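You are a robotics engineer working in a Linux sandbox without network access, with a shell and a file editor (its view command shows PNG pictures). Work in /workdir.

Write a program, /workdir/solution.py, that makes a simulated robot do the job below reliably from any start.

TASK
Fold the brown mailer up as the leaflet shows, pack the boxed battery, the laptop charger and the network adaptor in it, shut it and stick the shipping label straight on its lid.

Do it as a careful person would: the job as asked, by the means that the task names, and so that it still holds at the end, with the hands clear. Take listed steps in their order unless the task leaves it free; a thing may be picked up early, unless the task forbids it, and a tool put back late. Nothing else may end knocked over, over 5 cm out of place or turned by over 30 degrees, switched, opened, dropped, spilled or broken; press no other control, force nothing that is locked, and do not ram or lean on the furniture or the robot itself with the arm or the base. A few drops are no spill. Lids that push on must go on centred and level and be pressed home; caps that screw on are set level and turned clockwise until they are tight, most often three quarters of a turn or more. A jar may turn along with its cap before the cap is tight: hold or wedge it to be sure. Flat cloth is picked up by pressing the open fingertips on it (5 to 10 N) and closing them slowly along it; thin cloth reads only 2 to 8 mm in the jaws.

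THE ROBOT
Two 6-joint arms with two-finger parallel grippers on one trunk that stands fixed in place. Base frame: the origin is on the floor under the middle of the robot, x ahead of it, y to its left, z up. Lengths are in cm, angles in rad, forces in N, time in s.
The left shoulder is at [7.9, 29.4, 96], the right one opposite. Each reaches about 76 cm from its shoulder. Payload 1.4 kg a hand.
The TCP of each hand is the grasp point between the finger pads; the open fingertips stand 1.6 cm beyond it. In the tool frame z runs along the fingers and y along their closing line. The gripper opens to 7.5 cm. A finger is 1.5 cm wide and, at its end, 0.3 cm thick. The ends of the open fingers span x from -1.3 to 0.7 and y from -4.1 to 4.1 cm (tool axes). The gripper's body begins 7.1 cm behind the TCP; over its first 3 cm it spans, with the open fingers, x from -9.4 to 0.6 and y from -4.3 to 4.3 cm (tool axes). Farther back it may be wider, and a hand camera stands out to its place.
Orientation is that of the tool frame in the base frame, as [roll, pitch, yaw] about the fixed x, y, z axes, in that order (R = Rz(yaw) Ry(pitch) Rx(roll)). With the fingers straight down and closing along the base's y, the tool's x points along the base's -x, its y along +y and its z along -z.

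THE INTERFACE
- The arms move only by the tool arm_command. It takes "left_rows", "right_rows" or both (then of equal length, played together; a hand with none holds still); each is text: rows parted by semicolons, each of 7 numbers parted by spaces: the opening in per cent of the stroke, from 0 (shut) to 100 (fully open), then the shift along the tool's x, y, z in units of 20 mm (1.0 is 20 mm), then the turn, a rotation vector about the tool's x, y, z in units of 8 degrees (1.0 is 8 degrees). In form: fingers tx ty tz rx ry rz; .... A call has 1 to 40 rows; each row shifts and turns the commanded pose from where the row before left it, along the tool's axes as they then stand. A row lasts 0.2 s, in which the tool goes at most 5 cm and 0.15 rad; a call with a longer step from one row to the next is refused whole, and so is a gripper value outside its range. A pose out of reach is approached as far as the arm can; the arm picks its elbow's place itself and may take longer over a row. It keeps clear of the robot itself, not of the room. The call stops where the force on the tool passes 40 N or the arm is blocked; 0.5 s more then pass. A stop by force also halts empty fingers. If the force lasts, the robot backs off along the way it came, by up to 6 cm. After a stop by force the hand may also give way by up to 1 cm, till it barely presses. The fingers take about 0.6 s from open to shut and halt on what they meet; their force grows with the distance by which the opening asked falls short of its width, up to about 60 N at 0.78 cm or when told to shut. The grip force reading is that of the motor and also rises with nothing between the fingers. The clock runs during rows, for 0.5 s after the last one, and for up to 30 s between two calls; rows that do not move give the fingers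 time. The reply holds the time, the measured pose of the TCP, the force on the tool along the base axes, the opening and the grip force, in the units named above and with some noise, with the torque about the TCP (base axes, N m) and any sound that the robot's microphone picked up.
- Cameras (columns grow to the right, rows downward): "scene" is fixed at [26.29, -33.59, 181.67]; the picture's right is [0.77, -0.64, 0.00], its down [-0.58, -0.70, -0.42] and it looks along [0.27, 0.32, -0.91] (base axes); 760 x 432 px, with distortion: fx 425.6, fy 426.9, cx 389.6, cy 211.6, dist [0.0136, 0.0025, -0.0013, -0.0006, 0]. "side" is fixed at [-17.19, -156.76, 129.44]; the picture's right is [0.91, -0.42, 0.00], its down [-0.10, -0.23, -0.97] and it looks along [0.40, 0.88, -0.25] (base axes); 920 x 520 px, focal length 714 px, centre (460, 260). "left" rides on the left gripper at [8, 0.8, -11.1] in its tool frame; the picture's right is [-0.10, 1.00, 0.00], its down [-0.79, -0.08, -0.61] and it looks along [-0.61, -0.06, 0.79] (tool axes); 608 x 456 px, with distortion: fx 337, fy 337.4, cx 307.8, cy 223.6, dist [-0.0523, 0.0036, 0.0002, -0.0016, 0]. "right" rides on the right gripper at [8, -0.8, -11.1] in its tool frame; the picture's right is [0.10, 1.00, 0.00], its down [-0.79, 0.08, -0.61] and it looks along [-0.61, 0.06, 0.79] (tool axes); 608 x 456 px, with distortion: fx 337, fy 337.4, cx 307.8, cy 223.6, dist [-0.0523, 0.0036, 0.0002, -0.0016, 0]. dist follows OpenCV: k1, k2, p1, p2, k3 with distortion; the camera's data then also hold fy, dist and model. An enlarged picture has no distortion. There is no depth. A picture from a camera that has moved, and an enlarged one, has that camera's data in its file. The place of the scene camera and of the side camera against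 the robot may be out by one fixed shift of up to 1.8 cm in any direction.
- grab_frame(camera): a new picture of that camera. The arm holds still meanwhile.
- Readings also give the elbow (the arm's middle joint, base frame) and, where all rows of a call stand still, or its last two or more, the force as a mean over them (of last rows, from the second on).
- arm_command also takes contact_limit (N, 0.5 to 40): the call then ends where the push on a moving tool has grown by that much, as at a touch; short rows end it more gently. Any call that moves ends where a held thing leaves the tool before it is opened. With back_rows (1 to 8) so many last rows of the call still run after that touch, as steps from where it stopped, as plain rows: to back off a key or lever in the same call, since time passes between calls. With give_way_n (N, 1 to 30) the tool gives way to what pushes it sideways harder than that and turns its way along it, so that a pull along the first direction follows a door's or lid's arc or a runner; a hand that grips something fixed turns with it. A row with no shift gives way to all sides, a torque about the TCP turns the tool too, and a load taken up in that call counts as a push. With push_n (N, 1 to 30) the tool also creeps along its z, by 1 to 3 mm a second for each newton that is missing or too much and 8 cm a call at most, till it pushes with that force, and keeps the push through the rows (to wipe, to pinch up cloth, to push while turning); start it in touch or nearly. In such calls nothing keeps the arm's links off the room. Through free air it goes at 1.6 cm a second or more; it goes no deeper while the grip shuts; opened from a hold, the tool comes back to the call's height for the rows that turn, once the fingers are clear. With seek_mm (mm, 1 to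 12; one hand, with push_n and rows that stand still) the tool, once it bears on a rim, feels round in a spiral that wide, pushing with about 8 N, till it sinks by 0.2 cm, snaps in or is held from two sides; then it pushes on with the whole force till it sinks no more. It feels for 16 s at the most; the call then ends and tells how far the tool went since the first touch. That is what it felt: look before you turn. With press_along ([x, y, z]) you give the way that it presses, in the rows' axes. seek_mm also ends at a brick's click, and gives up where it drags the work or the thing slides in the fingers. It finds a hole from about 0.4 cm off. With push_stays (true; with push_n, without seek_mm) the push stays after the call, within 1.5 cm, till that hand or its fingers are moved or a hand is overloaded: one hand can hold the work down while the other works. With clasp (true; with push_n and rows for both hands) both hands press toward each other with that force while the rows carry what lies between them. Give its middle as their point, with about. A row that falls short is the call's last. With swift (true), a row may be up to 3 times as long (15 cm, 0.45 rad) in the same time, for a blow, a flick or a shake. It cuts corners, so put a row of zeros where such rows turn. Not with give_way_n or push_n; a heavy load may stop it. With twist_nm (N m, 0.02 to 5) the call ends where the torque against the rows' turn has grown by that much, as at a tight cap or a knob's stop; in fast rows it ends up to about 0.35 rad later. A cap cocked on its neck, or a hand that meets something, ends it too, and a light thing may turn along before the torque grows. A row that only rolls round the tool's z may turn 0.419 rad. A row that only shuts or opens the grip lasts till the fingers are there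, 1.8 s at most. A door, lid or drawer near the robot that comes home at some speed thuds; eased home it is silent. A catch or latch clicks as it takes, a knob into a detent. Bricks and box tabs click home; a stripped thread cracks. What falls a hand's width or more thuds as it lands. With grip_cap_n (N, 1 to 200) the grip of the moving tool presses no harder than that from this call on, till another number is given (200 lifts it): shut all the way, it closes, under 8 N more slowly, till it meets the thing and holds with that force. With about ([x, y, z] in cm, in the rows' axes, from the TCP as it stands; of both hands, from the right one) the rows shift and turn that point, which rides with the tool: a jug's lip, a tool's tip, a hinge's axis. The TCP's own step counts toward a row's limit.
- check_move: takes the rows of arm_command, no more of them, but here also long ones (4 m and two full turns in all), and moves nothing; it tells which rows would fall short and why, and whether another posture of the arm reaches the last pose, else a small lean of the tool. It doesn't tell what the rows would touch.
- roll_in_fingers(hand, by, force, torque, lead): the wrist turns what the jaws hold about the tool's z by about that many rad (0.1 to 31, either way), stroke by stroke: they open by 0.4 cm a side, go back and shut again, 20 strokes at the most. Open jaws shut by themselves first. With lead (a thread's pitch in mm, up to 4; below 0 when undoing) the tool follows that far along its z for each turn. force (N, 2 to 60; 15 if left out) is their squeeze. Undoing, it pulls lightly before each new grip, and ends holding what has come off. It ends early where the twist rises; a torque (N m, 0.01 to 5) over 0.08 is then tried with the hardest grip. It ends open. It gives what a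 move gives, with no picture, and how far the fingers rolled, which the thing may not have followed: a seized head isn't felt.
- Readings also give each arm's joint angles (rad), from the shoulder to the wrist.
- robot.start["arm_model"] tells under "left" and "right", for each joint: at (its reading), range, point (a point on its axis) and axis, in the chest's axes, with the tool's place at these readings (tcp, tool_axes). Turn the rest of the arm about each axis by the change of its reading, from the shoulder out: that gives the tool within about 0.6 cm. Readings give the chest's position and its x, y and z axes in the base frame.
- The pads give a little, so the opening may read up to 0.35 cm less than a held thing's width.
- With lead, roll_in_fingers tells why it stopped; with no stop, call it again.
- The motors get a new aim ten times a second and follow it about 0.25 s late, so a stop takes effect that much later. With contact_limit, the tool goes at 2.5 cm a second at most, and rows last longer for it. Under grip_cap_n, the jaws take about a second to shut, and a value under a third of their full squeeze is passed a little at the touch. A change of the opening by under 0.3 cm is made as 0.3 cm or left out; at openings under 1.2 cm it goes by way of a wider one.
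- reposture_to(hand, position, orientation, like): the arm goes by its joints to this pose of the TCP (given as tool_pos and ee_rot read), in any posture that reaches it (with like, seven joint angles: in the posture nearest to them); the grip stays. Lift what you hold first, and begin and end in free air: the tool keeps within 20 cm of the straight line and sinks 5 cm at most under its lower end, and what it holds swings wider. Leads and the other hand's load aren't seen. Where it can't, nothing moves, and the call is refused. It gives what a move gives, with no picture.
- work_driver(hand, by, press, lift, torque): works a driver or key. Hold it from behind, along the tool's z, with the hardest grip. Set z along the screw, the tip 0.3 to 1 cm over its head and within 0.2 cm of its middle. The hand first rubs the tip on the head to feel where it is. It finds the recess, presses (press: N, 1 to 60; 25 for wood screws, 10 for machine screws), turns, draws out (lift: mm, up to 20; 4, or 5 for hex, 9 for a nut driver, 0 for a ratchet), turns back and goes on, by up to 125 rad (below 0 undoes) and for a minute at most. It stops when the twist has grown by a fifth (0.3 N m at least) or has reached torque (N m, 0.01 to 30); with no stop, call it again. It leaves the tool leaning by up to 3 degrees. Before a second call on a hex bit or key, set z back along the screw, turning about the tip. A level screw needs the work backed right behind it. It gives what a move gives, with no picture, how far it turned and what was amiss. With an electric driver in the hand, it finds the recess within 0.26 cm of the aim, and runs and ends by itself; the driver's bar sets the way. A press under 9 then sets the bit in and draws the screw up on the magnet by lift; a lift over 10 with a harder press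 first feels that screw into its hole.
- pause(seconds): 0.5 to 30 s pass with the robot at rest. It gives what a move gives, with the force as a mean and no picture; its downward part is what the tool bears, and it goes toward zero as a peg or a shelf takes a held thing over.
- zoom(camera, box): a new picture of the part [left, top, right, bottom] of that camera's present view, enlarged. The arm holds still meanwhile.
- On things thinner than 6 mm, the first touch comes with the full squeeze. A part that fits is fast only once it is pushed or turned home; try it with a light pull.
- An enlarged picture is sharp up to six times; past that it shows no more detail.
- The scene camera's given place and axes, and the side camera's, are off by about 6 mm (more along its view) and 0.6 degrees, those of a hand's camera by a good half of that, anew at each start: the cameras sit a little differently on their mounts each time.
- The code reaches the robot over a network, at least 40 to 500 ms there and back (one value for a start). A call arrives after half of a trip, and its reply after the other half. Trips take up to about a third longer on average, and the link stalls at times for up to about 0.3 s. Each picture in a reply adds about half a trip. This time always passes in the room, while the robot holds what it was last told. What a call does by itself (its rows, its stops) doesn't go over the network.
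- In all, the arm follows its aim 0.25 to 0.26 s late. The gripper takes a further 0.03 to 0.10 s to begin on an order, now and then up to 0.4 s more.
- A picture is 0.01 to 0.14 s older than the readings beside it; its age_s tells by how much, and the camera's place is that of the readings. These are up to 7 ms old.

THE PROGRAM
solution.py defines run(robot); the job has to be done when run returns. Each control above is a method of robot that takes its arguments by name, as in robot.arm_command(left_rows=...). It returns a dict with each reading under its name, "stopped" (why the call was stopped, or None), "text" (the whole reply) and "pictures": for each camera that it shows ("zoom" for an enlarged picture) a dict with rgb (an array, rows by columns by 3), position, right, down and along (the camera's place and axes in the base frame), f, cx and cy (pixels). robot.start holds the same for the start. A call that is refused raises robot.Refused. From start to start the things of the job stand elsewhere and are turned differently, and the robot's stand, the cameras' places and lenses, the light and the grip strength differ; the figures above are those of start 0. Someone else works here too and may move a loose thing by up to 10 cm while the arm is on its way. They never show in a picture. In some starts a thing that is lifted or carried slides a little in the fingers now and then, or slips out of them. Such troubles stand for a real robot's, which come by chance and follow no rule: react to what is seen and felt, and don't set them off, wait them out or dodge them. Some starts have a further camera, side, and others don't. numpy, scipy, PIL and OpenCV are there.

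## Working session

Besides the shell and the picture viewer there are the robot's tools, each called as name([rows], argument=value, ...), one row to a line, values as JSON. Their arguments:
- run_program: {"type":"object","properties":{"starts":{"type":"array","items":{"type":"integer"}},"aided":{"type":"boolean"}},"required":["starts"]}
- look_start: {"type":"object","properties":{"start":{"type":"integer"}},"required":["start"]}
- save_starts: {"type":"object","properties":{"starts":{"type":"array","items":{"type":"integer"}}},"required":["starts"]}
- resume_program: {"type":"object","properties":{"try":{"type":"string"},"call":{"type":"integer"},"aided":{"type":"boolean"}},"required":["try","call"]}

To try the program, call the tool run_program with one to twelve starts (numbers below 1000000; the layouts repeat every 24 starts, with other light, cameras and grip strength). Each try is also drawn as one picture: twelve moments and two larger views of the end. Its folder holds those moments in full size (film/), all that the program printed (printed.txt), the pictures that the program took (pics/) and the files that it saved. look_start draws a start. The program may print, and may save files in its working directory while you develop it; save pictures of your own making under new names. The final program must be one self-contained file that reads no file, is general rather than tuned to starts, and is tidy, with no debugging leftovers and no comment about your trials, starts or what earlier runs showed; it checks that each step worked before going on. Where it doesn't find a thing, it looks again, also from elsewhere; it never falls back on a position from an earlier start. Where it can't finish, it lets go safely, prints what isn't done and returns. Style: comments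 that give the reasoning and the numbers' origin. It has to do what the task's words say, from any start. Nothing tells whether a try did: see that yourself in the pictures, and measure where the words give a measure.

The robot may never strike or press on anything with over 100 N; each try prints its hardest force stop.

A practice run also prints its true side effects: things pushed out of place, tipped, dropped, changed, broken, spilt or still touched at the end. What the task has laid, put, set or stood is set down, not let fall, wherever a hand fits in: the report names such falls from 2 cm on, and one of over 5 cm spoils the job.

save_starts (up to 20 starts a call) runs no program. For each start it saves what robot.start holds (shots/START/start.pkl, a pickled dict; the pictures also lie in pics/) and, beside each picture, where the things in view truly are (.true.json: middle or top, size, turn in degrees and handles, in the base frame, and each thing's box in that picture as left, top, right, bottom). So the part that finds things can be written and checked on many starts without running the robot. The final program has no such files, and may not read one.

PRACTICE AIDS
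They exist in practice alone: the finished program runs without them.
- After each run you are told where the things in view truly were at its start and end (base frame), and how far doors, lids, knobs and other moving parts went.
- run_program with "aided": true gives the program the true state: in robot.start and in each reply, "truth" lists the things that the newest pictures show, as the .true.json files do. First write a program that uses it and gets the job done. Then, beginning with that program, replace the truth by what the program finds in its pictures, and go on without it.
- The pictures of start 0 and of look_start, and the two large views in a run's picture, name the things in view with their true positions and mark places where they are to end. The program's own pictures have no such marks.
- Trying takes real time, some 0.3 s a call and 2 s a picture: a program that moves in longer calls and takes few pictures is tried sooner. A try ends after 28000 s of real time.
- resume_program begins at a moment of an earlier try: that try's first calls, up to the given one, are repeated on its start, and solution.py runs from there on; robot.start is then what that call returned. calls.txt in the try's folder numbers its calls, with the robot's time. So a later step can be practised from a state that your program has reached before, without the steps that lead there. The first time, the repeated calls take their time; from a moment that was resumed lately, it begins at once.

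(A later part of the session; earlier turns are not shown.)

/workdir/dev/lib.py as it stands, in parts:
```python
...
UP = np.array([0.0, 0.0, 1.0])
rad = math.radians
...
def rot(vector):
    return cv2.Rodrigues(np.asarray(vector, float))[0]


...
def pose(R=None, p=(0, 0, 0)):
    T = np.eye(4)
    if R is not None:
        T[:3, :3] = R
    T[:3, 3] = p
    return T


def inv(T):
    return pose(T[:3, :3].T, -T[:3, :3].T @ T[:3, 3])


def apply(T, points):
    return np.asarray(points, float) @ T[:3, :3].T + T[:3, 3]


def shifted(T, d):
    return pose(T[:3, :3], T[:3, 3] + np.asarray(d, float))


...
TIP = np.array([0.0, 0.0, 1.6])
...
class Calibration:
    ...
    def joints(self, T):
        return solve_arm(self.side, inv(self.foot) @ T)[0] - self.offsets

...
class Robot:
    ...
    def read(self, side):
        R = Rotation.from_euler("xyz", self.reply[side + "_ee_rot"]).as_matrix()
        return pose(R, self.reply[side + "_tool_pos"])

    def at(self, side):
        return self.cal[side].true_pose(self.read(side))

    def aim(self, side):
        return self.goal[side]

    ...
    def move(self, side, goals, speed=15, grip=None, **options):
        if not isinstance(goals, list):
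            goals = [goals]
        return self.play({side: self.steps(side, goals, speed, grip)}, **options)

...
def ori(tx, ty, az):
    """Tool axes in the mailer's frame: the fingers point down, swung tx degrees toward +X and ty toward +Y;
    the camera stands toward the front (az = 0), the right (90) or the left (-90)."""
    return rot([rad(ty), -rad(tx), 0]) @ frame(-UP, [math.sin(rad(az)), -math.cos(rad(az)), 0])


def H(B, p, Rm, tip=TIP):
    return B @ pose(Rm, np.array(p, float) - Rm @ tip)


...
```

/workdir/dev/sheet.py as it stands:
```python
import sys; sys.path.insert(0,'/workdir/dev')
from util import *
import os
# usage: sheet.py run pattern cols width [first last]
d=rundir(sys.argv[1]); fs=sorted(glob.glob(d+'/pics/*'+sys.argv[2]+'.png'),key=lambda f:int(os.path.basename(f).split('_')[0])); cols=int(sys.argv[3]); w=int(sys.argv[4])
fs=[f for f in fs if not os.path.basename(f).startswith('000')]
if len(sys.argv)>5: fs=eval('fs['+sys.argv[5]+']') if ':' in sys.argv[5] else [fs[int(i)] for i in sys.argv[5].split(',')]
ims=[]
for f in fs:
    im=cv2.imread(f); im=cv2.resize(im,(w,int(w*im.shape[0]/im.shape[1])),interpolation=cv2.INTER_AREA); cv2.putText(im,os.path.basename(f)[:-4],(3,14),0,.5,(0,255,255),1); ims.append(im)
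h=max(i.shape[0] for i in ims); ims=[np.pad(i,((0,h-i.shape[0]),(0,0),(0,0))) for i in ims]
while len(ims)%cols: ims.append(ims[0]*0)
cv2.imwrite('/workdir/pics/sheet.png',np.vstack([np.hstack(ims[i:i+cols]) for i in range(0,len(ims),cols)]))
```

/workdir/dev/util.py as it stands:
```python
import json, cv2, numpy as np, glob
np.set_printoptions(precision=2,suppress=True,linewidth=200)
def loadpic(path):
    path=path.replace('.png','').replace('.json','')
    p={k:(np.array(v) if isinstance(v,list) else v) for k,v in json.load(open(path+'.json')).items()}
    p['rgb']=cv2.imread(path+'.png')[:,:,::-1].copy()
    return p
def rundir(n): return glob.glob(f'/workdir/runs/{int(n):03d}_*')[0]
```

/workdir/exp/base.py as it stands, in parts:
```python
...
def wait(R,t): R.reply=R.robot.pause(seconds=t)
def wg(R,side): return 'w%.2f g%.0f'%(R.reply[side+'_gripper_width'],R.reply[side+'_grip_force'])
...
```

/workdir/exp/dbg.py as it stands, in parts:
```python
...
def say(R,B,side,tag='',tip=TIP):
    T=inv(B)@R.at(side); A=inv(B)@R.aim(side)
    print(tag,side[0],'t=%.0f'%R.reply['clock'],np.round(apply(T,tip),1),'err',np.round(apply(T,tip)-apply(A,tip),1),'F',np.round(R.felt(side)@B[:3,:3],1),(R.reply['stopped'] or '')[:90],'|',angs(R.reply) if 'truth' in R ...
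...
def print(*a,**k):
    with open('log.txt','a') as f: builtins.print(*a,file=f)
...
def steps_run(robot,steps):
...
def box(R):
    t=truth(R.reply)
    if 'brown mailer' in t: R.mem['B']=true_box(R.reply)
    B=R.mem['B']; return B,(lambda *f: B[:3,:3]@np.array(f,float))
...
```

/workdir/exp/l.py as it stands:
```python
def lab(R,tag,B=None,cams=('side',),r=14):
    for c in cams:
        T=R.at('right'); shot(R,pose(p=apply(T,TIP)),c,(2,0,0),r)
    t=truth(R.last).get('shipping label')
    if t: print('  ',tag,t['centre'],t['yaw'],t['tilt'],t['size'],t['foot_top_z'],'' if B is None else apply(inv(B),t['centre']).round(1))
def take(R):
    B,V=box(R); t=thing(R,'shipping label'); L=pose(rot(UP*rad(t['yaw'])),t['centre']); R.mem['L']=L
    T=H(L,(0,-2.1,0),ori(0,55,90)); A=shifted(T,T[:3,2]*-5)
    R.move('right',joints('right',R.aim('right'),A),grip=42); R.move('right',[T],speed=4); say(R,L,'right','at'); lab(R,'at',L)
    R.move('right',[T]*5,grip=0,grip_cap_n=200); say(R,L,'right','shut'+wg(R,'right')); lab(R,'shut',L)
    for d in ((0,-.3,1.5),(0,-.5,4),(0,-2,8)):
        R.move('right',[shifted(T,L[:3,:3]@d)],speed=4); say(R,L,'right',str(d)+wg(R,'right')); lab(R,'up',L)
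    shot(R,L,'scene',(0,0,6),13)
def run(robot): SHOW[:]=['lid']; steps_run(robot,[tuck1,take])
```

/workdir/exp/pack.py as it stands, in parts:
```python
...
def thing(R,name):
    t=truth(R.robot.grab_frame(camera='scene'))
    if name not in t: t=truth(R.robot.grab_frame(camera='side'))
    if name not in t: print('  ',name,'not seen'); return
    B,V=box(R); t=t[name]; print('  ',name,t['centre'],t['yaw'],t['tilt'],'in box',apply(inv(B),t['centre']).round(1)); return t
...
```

resume_program(try="066_start4", call=288, aided=true)

```text
start 4: the program ran to its end; ended at 683 s after 13 calls; force stops 0; side effects: sp label is still touched; picture: runs/068_start4/film.png
truly, at the start (base frame, cm): brown mailer middle [45.3, 2.2, 74.1], turned -81.0 degrees; boxed battery middle [56.8, 41.1, 74.8], turned -91.0 degrees; brown mailer inside top [45.7, 2.2, 74.3], turned -81.0 degrees; laptop charger middle [33.1, 35.3, 75.1], turned 85.0 degrees; network adaptor middle [58.2, -16.3, 74.8], turned 33.0 degrees; shipping label middle [58.4, -30.0, 81.5], turned -102.0 degrees; brown mailer left front ear middle [35.1, 12.9, 74.1], turned to -0.0 degrees (shut 90.0, open 0.0); brown mailer left inner wall middle [42.0, 23.8, 74.1], turned to 0.0 degrees (shut 90.0, open 0.0); brown mailer left wall top middle [42.6, 19.9, 74.1], turned to 0.0 degrees (shut 90.0, open 0.0); brown mailer left outer wall middle [43.2, 16.0, 74.1], turned to -0.0 degrees (shut 90.0, open 0.0); brown mailer left back ear middle [51.7, 15.4, 74.1], turned to 0.0 degrees (shut 90.0, open 0.0); brown mailer front wall middle [36.8, 0.9, 74.1], turned to -0.0 degrees (shut 90.0, open 0.0); brown mailer left lid wing middle [60.1, 16.4, 74.1], turned to 0.0 degrees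 (shut 90.0, open 0.0); brown mailer back wall middle [53.7, 3.4, 74.1], turned to -0.0 degrees (shut 90.0, open 0.0); brown mailer right inner wall middle [48.5, -19.5, 74.1], turned to 0.0 degrees (shut 90.0, open 0.0); brown mailer right front ear middle [38.8, -11.1, 74.1], turned to -0.0 degrees (shut 90.0, open 0.0)
truly, at the end (base frame, cm): brown mailer middle [41.7, 1.1, 74.1], turned -95.0 degrees; shipping label middle [53.5, -29.4, 82.5], turned -99.0 degrees; label feeder middle [57.9, -30.1, 77.7], turned -99.0 degrees; brown mailer left wall top middle [42.5, 11.1, 81.5], turned to 87.2 degrees (shut 90.0, open 0.0); brown mailer left outer wall middle [42.5, 11.4, 77.8], turned to 89.6 degrees (shut 90.0, open 0.0); brown mailer left inner wall middle [42.4, 10.7, 77.9], turned to 92.2 degrees (shut 90.0, open 0.0); brown mailer right wall top middle [40.9, -8.9, 81.4], turned to 93.8 degrees (shut 90.0, open 0.0); brown mailer right outer wall middle [40.8, -9.2, 77.8], turned to 89.6 degrees (shut 90.0, open 0.0); brown mailer right inner wall middle [40.9, -8.5, 77.8], turned to 85.6 degrees (shut 90.0, open 0.0); brown mailer right lid wing middle [41.2, -8.1, 78.6], turned to 89.2 degrees (shut 90.0, open 0.0); brown mailer lid middle [41.7, 1.1, 81.2], turned to 91.5 degrees (shut 90.0, open 0.0); brown mailer front wall middle [36.7, 1.5, 77.8], turned to 89.3 degrees (shut 90.0, open 0.0); brown mailer back wall middle [46.5, 0.7, 77.8], turned to 91.0 degrees (shut 90.0, open 0.0)
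truly, parts that move: brown mailer left front ear turns from 90 (shut) to 0 (open) degrees: -0 at the start, -0 to -0 on the way, -0 at the end; brown mailer left inner wall turns from 90 (shut) to 0 (open) degrees: 0 at the start, 0 to 92.2 on the way, 92.2 at the end; brown mailer left wall top turns from 90 (shut) to 0 (open) degrees: 0 at the start, 0 to 87.2 on the way, 87.2 at the end; brown mailer left outer wall turns from 90 (shut) to 0 (open) degrees: -0 at the start, -0 to 89.6 on the way, 89.6 at the end; brown mailer left back ear turns from 90 (shut) to 0 (open) degrees: 0 at the start, 0 to 0 on the way, 0 at the end; brown mailer front wall turns from 90 (shut) to 0 (open) degrees: -0 at the start, -0 to 89.3 on the way, 89.3 at the end; brown mailer left lid wing turns from 90 (shut) to 0 (open) degrees: 0 at the start, 0 to 0 on the way, 0 at the end; brown mailer back wall turns from 90 (shut) to 0 (open) degrees: -0 at the start, -0 to 91 on the way, 91 at the end
```

```bash
cd /workdir; dev/log 170; python3 dev/sheet.py 68 zoom 3 480
```

```text
== take
 shipping label [58.4, -30.0, 81.5] -102.0 0 in box [29.5 19.3 7.5]
at r t=676 [0.3 -2.5 -0.2] err [0.3 -0.4 -0.2] F [-0.1 1.9 -1.1] | None None | llw~89 l=92 rlw=89
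 at [58.4, -30.0, 81.5] -102.0 0 [7.6, 7.6, 0.0] [81.5, 81.6] [0. 0. 0.]
shutw0.03 g52 r t=678 [0.3 -2.2 0.9] err [0.3 -0.1 0.9] F [-0.1 6.2 -4.7] | 41.7 1.1 74.1 -95.0 0 | llw~89 l=92 rlw=89
 shut [58.4, -30.1, 82.2] -102.0 0 [7.6, 7.6, 0.0] [81.5, 83.0] [0.1 0. 0.7]
(0, -0.3, 1.5)w0.03 g52 r t=679 [0.3 -2.3 1.] err [0.3 0.1 -0.5] F [-1.2 -4.7 2.4] | 41.7 1.1 74.1 -95.0 0 | llw~89 l=92 rlw=89
 up [58.4, -30.1, 82.3] -101.0 0 [7.6, 7.6, 0.0] [81.5, 83.0] [0.1 0. 0.8]
(0, -0.5, 4)w0.03 g52 r t=681 [0.2 -3.2 1.3] err [0.2 -0.6 -2.7] F [-0.9 -10.4 9.9] | 41.7 1.1 74.1 -95.0 0 | llw~89 l=92 rlw=89
 up [57.4, -29.9, 82.3] -100.0 0 [7.6, 7.6, 0.0] [81.5, 83.2] [0.1 -1. 0.8]
(0, -2, 8)w0.03 g51 r t=683 [0.5 -6.8 1.5] err [0.5 -2.7 -6.5] F [-0.5 -10.7 18.1] | 41.7 1.1 74.1 -95.0 0 | llw~89 l=92 rlw=89
 up [53.5, -29.4, 82.5] -99.0 0 [7.6, 7.6, 0.0] [81.5, 83.5] [0.4 -4.9 1.]
```

View /workdir/pics/sheet.png

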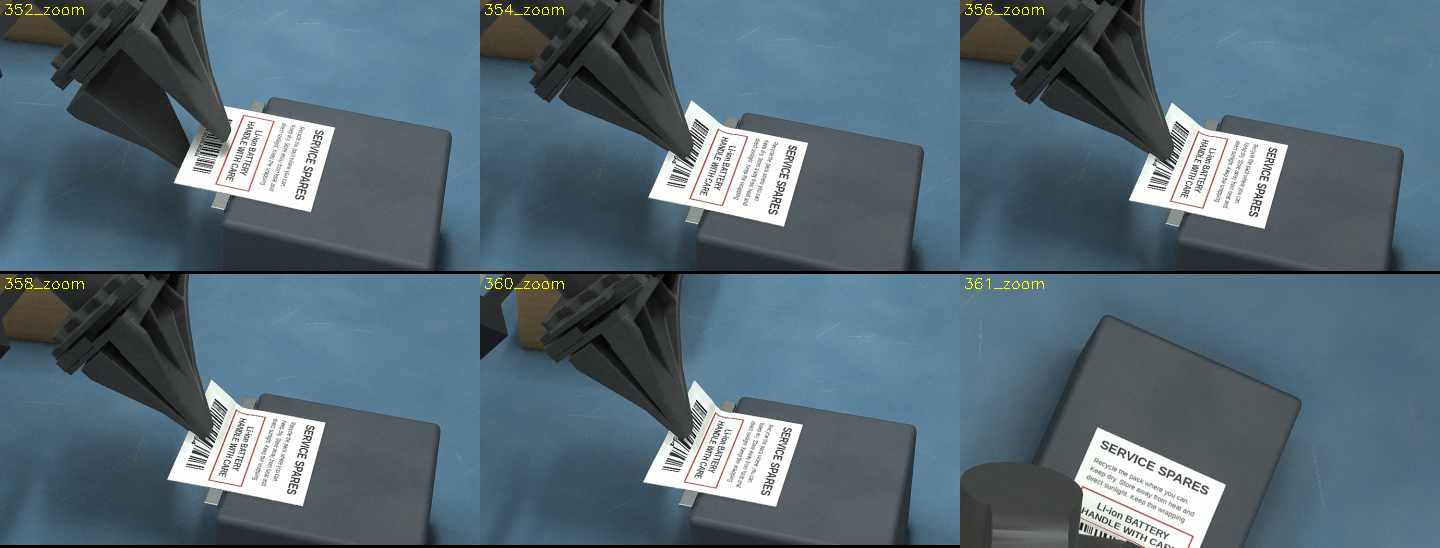

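View /workdir/pics/leaf.png

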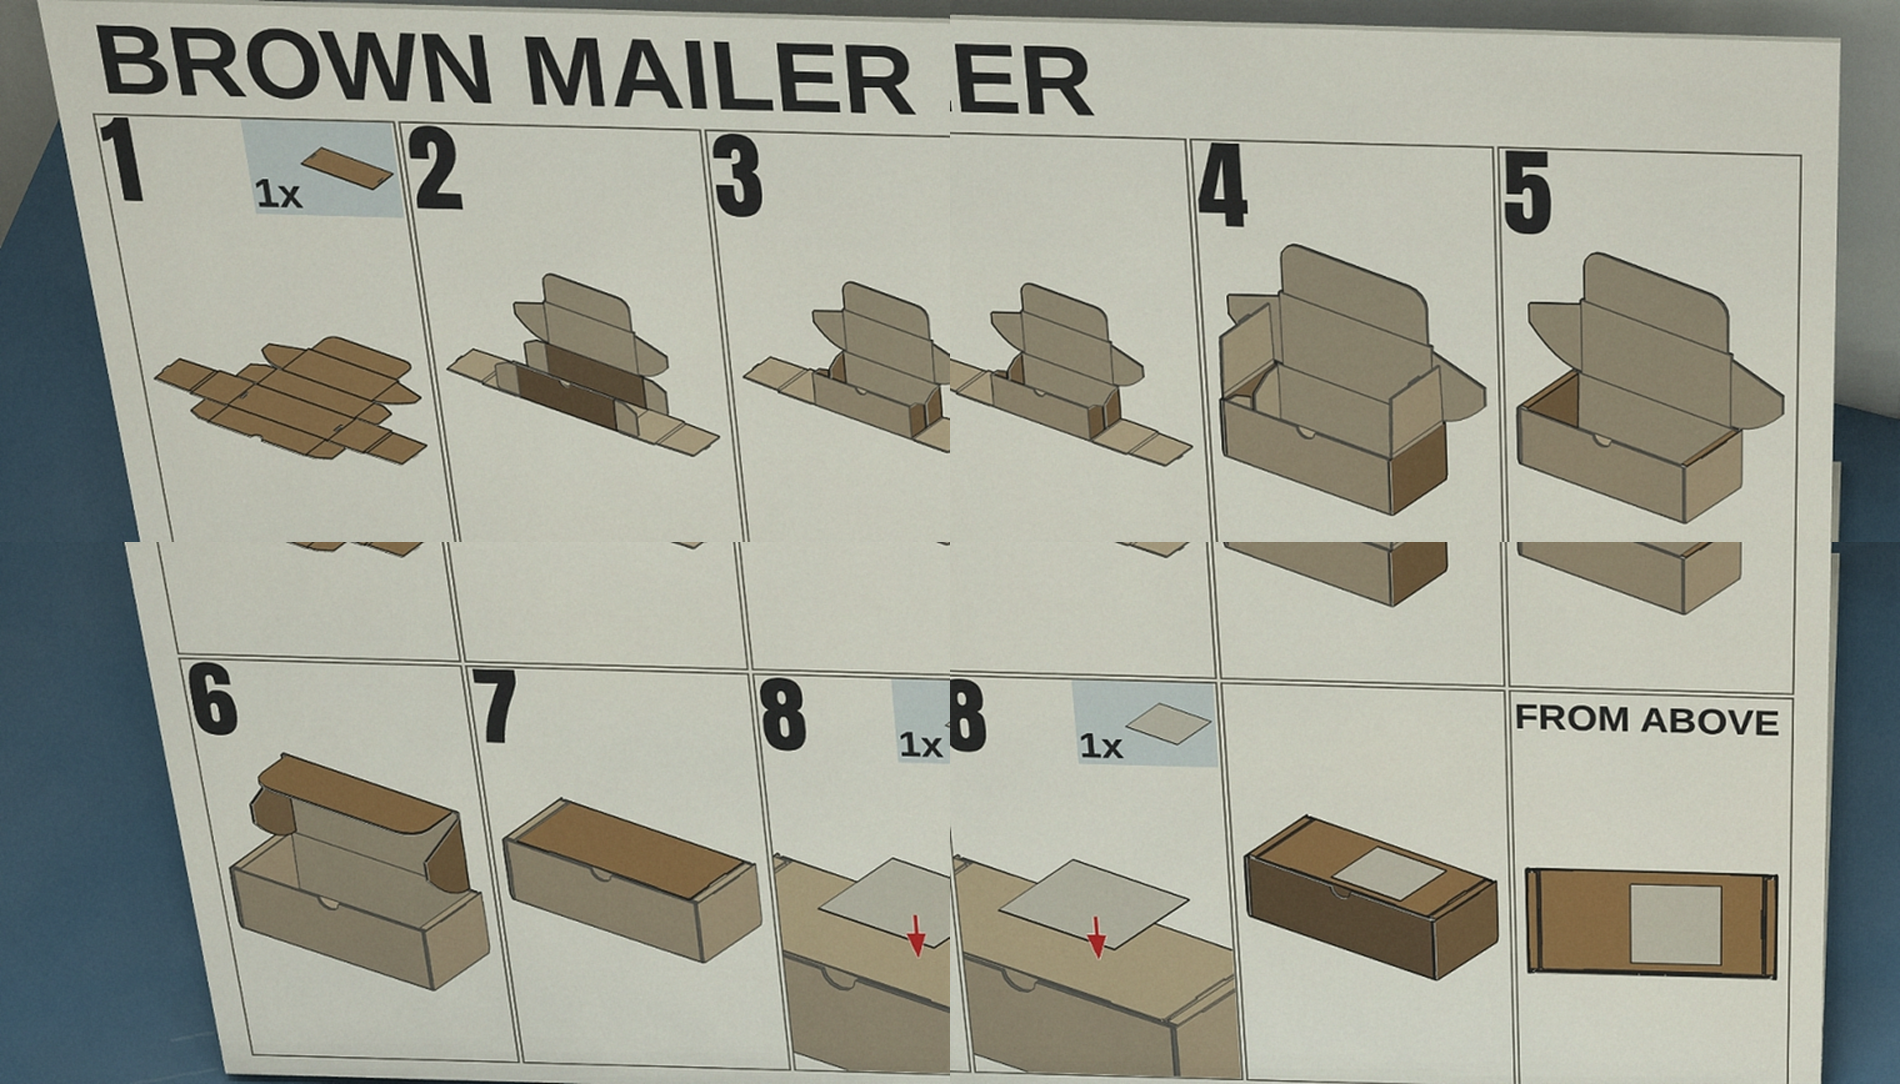

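```bash
cd /workdir; python3 - <<'E'
s=open('exp/l.py').read()
s=s[:s.index('def take')]+"""def strip(L,a,r=1.0): return H(L,(0,-1.2-r*np.cos(rad(a)),r*np.sin(rad(a))),ori(0,90-a,90))
def take(R):
    B,V=box(R); t=thing(R,'shipping label'); L=pose(rot(UP*rad(t['yaw'])),t['centre']); R.mem['L']=L
    T=strip(L,35); A=shifted(T,T[:3,2]*-5)
    R.move('right',joints('right',R.aim('right'),A),grip=42); R.move('right',[T],speed=4); say(R,L,'right','at')
    R.move('right',[T]*5,grip=0,grip_cap_n=200); say(R,L,'right','shut'+wg(R,'right'))
def peel(R):
    L=R.mem['L']
    for a in (35,50,65,80):
        T=strip(L,a); R.move('right',[T],speed=4); R.move('right',[(T,L[:3,:3]@(0,1,5)),(T,L[:3,:3]@(0,2,10))],speed=4); wait(R,1.5); say(R,L,'right',a); lab(R,'up',L)
        if apply(inv(L)@R.at('right'),TIP)[2]>1.9: break
    for d in (2,4,7):
        R.move('right',[shifted(T,L[:3,:3]@(0,d*.6,d))],speed=3); say(R,L,'right',d); lab(R,'up',L)
def run(robot): SHOW[:]=['xx']; steps_run(robot,[tuck1,take,peel])
"""
open('exp/l.py','w').write(s)
E
EXTRA="exp/t.py exp/l.py" dev/b 66:tuck1 | head -1
```

```text
resume 066_start4 call 288
```

resume_program(try="066_start4", call=288, aided=true)

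```text
start 4: the program ran to its end; ended at 706 s after 26 calls; force stops 0; side effects: sp label is still touched; picture: runs/069_start4/film.png
truly, at the start (base frame, cm): brown mailer middle [45.3, 2.2, 74.1], turned -81.0 degrees; boxed battery middle [56.8, 41.1, 74.8], turned -91.0 degrees; brown mailer inside top [45.7, 2.2, 74.3], turned -81.0 degrees; laptop charger middle [33.1, 35.3, 75.1], turned 85.0 degrees; network adaptor middle [58.2, -16.3, 74.8], turned 33.0 degrees; shipping label middle [58.4, -30.0, 81.5], turned -102.0 degrees; brown mailer left front ear middle [35.1, 12.9, 74.1], turned to -0.0 degrees (shut 90.0, open 0.0); brown mailer left inner wall middle [42.0, 23.8, 74.1], turned to 0.0 degrees (shut 90.0, open 0.0); brown mailer left wall top middle [42.6, 19.9, 74.1], turned to 0.0 degrees (shut 90.0, open 0.0); brown mailer left outer wall middle [43.2, 16.0, 74.1], turned to -0.0 degrees (shut 90.0, open 0.0); brown mailer left back ear middle [51.7, 15.4, 74.1], turned to 0.0 degrees (shut 90.0, open 0.0); brown mailer front wall middle [36.8, 0.9, 74.1], turned to -0.0 degrees (shut 90.0, open 0.0); brown mailer left lid wing middle [60.1, 16.4, 74.1], turned to 0.0 degrees (shut 90.0, open 0.0); brown mailer back wall middle [53.7, 3.4, 74.1], turned to -0.0 degrees (shut 90.0, open 0.0); brown mailer right inner wall middle [48.5, -19.5, 74.1], turned to 0.0 degrees (shut 90.0, open 0.0); brown mailer right front ear middle [38.8, -11.1, 74.1], turned to -0.0 degrees (shut 90.0, open 0.0)
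truly, at the end (base frame, cm): brown mailer middle [41.7, 1.1, 74.1], turned -95.0 degrees; shipping label middle [58.7, -30.1, 83.1], turned -101.0 degrees; label feeder middle [62.9, -31.0, 78.0], turned -101.0 degrees; brown mailer left wall top middle [42.5, 11.1, 81.5], turned to 87.2 degrees (shut 90.0, open 0.0); brown mailer left outer wall middle [42.5, 11.4, 77.8], turned to 89.6 degrees (shut 90.0, open 0.0); brown mailer left inner wall middle [42.4, 10.7, 77.9], turned to 92.2 degrees (shut 90.0, open 0.0); brown mailer lid middle [41.7, 1.1, 81.2], turned to 91.5 degrees (shut 90.0, open 0.0); brown mailer front wall middle [36.7, 1.5, 77.8], turned to 89.3 degrees (shut 90.0, open 0.0); brown mailer right wall top middle [40.9, -8.9, 81.4], turned to 93.8 degrees (shut 90.0, open 0.0); brown mailer right outer wall middle [40.8, -9.2, 77.8], turned to 89.6 degrees (shut 90.0, open 0.0); brown mailer right lid wing middle [41.2, -8.1, 78.6], turned to 89.2 degrees (shut 90.0, open 0.0); brown mailer right inner wall middle [40.9, -8.5, 77.8], turned to 85.6 degrees (shut 90.0, open 0.0); brown mailer back wall middle [46.5, 0.7, 77.8], turned to 91.0 degrees (shut 90.0, open 0.0)
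truly, parts that move: brown mailer left front ear turns from 90 (shut) to 0 (open) degrees: -0 at the start, -0 to -0 on the way, -0 at the end; brown mailer left inner wall turns from 90 (shut) to 0 (open) degrees: 0 at the start, 0 to 92.2 on the way, 92.2 at the end; brown mailer left wall top turns from 90 (shut) to 0 (open) degrees: 0 at the start, 0 to 87.2 on the way, 87.2 at the end; brown mailer left outer wall turns from 90 (shut) to 0 (open) degrees: -0 at the start, -0 to 89.6 on the way, 89.6 at the end; brown mailer left back ear turns from 90 (shut) to 0 (open) degrees: 0 at the start, 0 to 0 on the way, 0 at the end; brown mailer front wall turns from 90 (shut) to 0 (open) degrees: -0 at the start, -0 to 89.3 on the way, 89.3 at the end; brown mailer left lid wing turns from 90 (shut) to 0 (open) degrees: 0 at the start, 0 to 0 on the way, 0 at the end; brown mailer back wall turns from 90 (shut) to 0 (open) degrees: -0 at the start, -0 to 91 on the way, 91 at the end
```

```bash
cd /workdir; dev/log 170; python3 dev/sheet.py 69 zoom 4 400
```

```text
== take
 shipping label [58.4, -30.0, 81.5] -102.0 0 in box [29.5 19.3 7.5]
at r t=676 [0.4 -2.4 0.4] err [0.4 -0.4 -0.2] F [-0.2 2.7 -1.6] | None None | 
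shutw0.00 g52 r t=678 [0.3 -2.2 0.9] err [0.3 -0.1 0.4] F [-0.3 3.3 -2.6] | None None | 
== peel
35 r t=683 [0.3 -2. 1.4] err [0.3 0.1 0.8] F [-0.3 5.9 6.7] | None None | 
 up [58.4, -30.1, 82.3] -102.0 0 [7.6, 7.6, 0.0] [81.5, 83.1] [0.1 0. 0.8]
50 r t=688 [0.3 -1.7 1.5] err [0.3 0.1 0.8] F [-0.9 4.3 6.8] | 41.7 1.1 74.1 -95.0 0 | 
 up [58.4, -30.1, 82.5] -101.0 0 [7.6, 7.6, 0.0] [81.5, 83.5] [0.1 0. 1.]
65 r t=694 [0.2 -1.4 1.8] err [0.2 0.2 0.8] F [-0.6 3. 7.3] | 41.7 1.1 74.1 -95.0 0 | 
 up [58.4, -30.1, 82.7] -101.0 0 [7.6, 7.6, 0.0] [81.5, 83.9] [0.1 0. 1.2]
80 r t=700 [0.2 -1.1 2.1] err [0.2 0.2 1.1] F [-0.5 2.9 6.7] | 41.7 1.1 74.1 -95.0 0 | 
 up [58.4, -30.1, 82.8] -101.0 0 [7.6, 7.6, 0.0] [81.5, 84.1] [0.1 0. 1.3]
2 r t=702 [0.2 -1.2 2.2] err [0.2 -1. -0.8] F [-0.3 1. 1.3] | 41.7 1.1 74.1 -95.0 0 | 
 up [58.4, -30.1, 82.8] -101.0 0 [7.6, 7.6, 0.0] [81.5, 84.1] [0.1 0. 1.3]
4 r t=704 [0.2 -1. 2.4] err [0.2 -2. -2.5] F [-0.5 1. 5.5] | 41.7 1.1 74.1 -95.0 0 | 
 up [58.4, -30.1, 82.8] -101.0 0 [7.6, 7.6, 0.0] [81.5, 84.1] [0.1 0. 1.3]
!! tight right -0.49 [0.08 1.21 0.24 1.52 0.05 -1.28]
7 r t=706 [0.1 -0.5 3.2] err [0.1 -3.3 -4.8] F [-0.6 1.6 9.9] | 41.7 1.1 74.1 -95.0 0 | 
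 up [58.7, -30.1, 83.1] -101.0 2 [7.6, 7.6, 0.0] [81.8, 84.5] [0. 0.3 1.6]
```

View /workdir/pics/sheet.png

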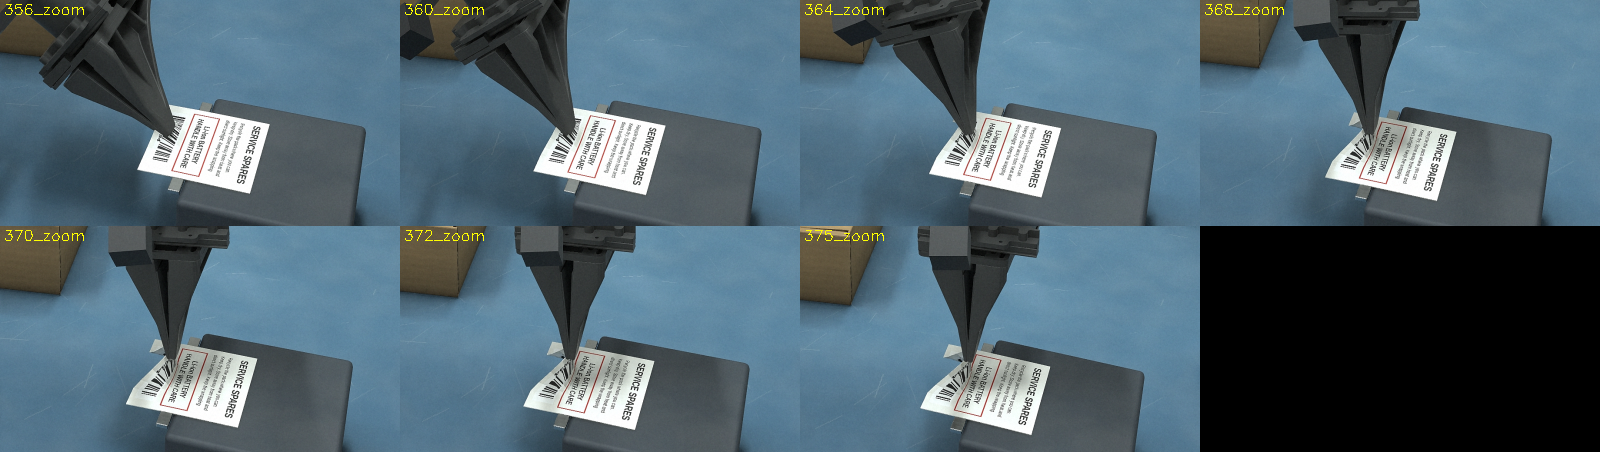

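```bash
cd /workdir; python3 dev/sheet.py 69 zoom 2 800 1,6; cat runs/069_start4/calls.txt | tail -8 | cut -c1-260; python3 - <<'E'
import json,glob
seen=set()
for f in glob.glob('/workdir/shots/*/pics/*.true.json'):
    for t in json.load(open(f))['things']:
        if 'mailer' not in t['name'] and t['name'] not in seen: seen.add(t['name']); print(t)
E
```

```text
307 700.2 s pause
308 700.3 s zoom
309 702.0 s arm_command
310 702.2 s zoom
311 703.7 s arm_command
312 703.8 s zoom
313 705.8 s arm_command
314 705.9 s zoom
{'name': 'boxed battery', 'centre': [56.8, 42.6, 74.8], 'size': [16.4, 5.6, 1.7], 'yaw': 141.0, 'tilt': 0, 'foot_top_z': [74.0, 75.7], 'box': [491, 257, 582, 281]}
{'name': 'laptop charger', 'centre': [62.3, 25.4, 75.1], 'size': [9.2, 4.4, 2.3], 'yaw': -168.0, 'tilt': 0, 'foot_top_z': [74.0, 76.3], 'box': [563, 278, 623, 301]}
{'name': 'network adaptor', 'centre': [37.4, -32.0, 74.8], 'size': [6.6, 2.6, 1.6], 'yaw': 8.0, 'tilt': 0, 'foot_top_z': [74.0, 75.6], 'box': [478, 465, 557, 502]}
{'name': 'shipping label', 'centre': [46.8, -37.3, 81.5], 'size': [7.6, 7.6, 0.0], 'yaw': -77.0, 'tilt': 0, 'foot_top_z': [81.5, 81.6], 'box': [585, 404, 727, 463]}
{'name': 'label feeder', 'centre': [48.6, -27.3, 77.7], 'size': [12.0, 11.8, 7.5], 'yaw': -65.0, 'tilt': 0, 'foot_top_z': [74.0, 81.5], 'box': [469, 354, 581, 456]}
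```

View /workdir/pics/sheet.png

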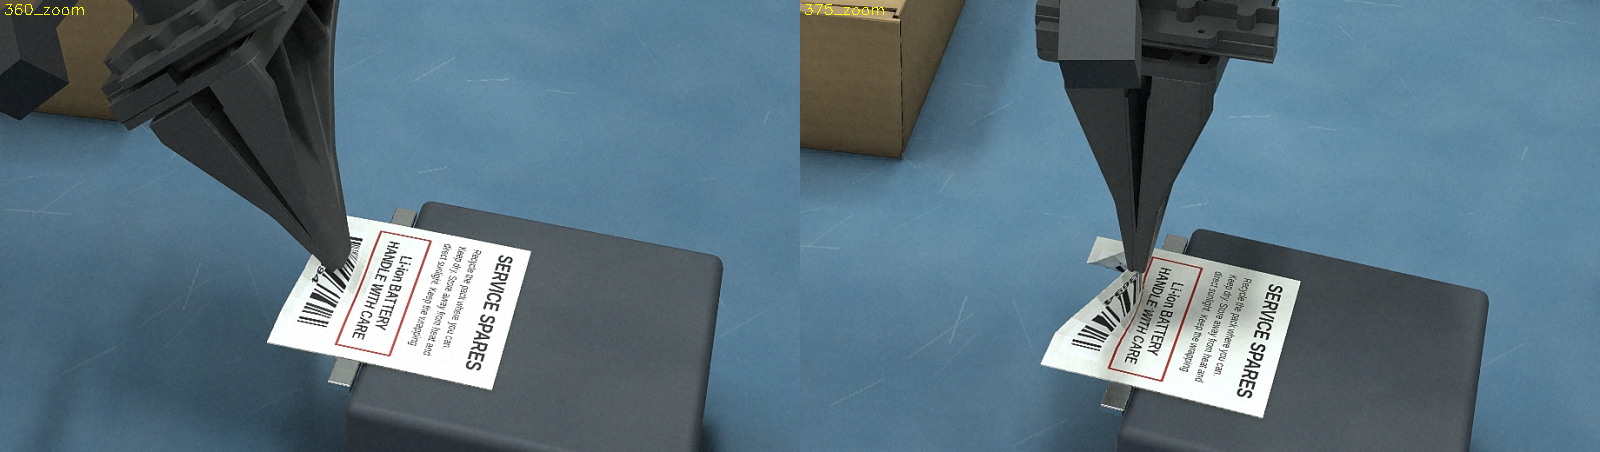

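```bash
cd /workdir; ls; wc -l src/*.py exp/*.py; cat dev/b; cat exp/l.py
```

```text
build.py
dev
exp
pics
runs
shots
solution.py
src
start0
  115 src/10_geom.py
   98 src/20_mailer.py
   81 src/25_body.py
  156 src/30_motion.py
   66 src/35_plan.py
  175 exp/base.py
   24 exp/cal.py
    6 exp/cal4.py
   80 exp/dbg.py
   41 exp/e.py
   35 exp/fold.py
   19 exp/l.py
   44 exp/pack.py
   54 exp/t.py
  994 total
#!/bin/bash
cd /workdir; python3 build.py exp/dbg.py exp/cal4.py exp/base.py exp/e.py exp/pack.py $EXTRA "$@" && python3 dev/dry.py 4 ${POSE:-42.1 1.4 -89} 2>&1 | grep -v trunk | grep "!!\|Error\|, in [a-z]" | uniq -c | tail -12
def lab(R,tag,B=None,cams=('side',),r=14):
    for c in cams:
        T=R.at('right'); shot(R,pose(p=apply(T,TIP)),c,(2,0,0),r)
    t=truth(R.last).get('shipping label')
    if t: print('  ',tag,t['centre'],t['yaw'],t['tilt'],t['size'],t['foot_top_z'],'' if B is None else apply(inv(B),t['centre']).round(1))
def strip(L,a,r=1.0): return H(L,(0,-1.2-r*np.cos(rad(a)),r*np.sin(rad(a))),ori(0,90-a,90))
def take(R):
    B,V=box(R); t=thing(R,'shipping label'); L=pose(rot(UP*rad(t['yaw'])),t['centre']); R.mem['L']=L
    T=strip(L,35); A=shifted(T,T[:3,2]*-5)
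    R.move('right',joints('right',R.aim('right'),A),grip=42); R.move('right',[T],speed=4); say(R,L,'right','at')
    R.move('right',[T]*5,grip=0,grip_cap_n=200); say(R,L,'right','shut'+wg(R,'right'))
def peel(R):
    L=R.mem['L']
    for a in (35,50,65,80):
        T=strip(L,a); R.move('right',[T],speed=4); R.move('right',[(T,L[:3,:3]@(0,1,5)),(T,L[:3,:3]@(0,2,10))],speed=4); wait(R,1.5); say(R,L,'right',a); lab(R,'up',L)
        if apply(inv(L)@R.at('right'),TIP)[2]>1.9: break
    for d in (2,4,7):
        R.move('right',[shifted(T,L[:3,:3]@(0,d*.6,d))],speed=3); say(R,L,'right',d); lab(R,'up',L)
def run(robot): SHOW[:]=['xx']; steps_run(robot,[tuck1,take,peel])
```

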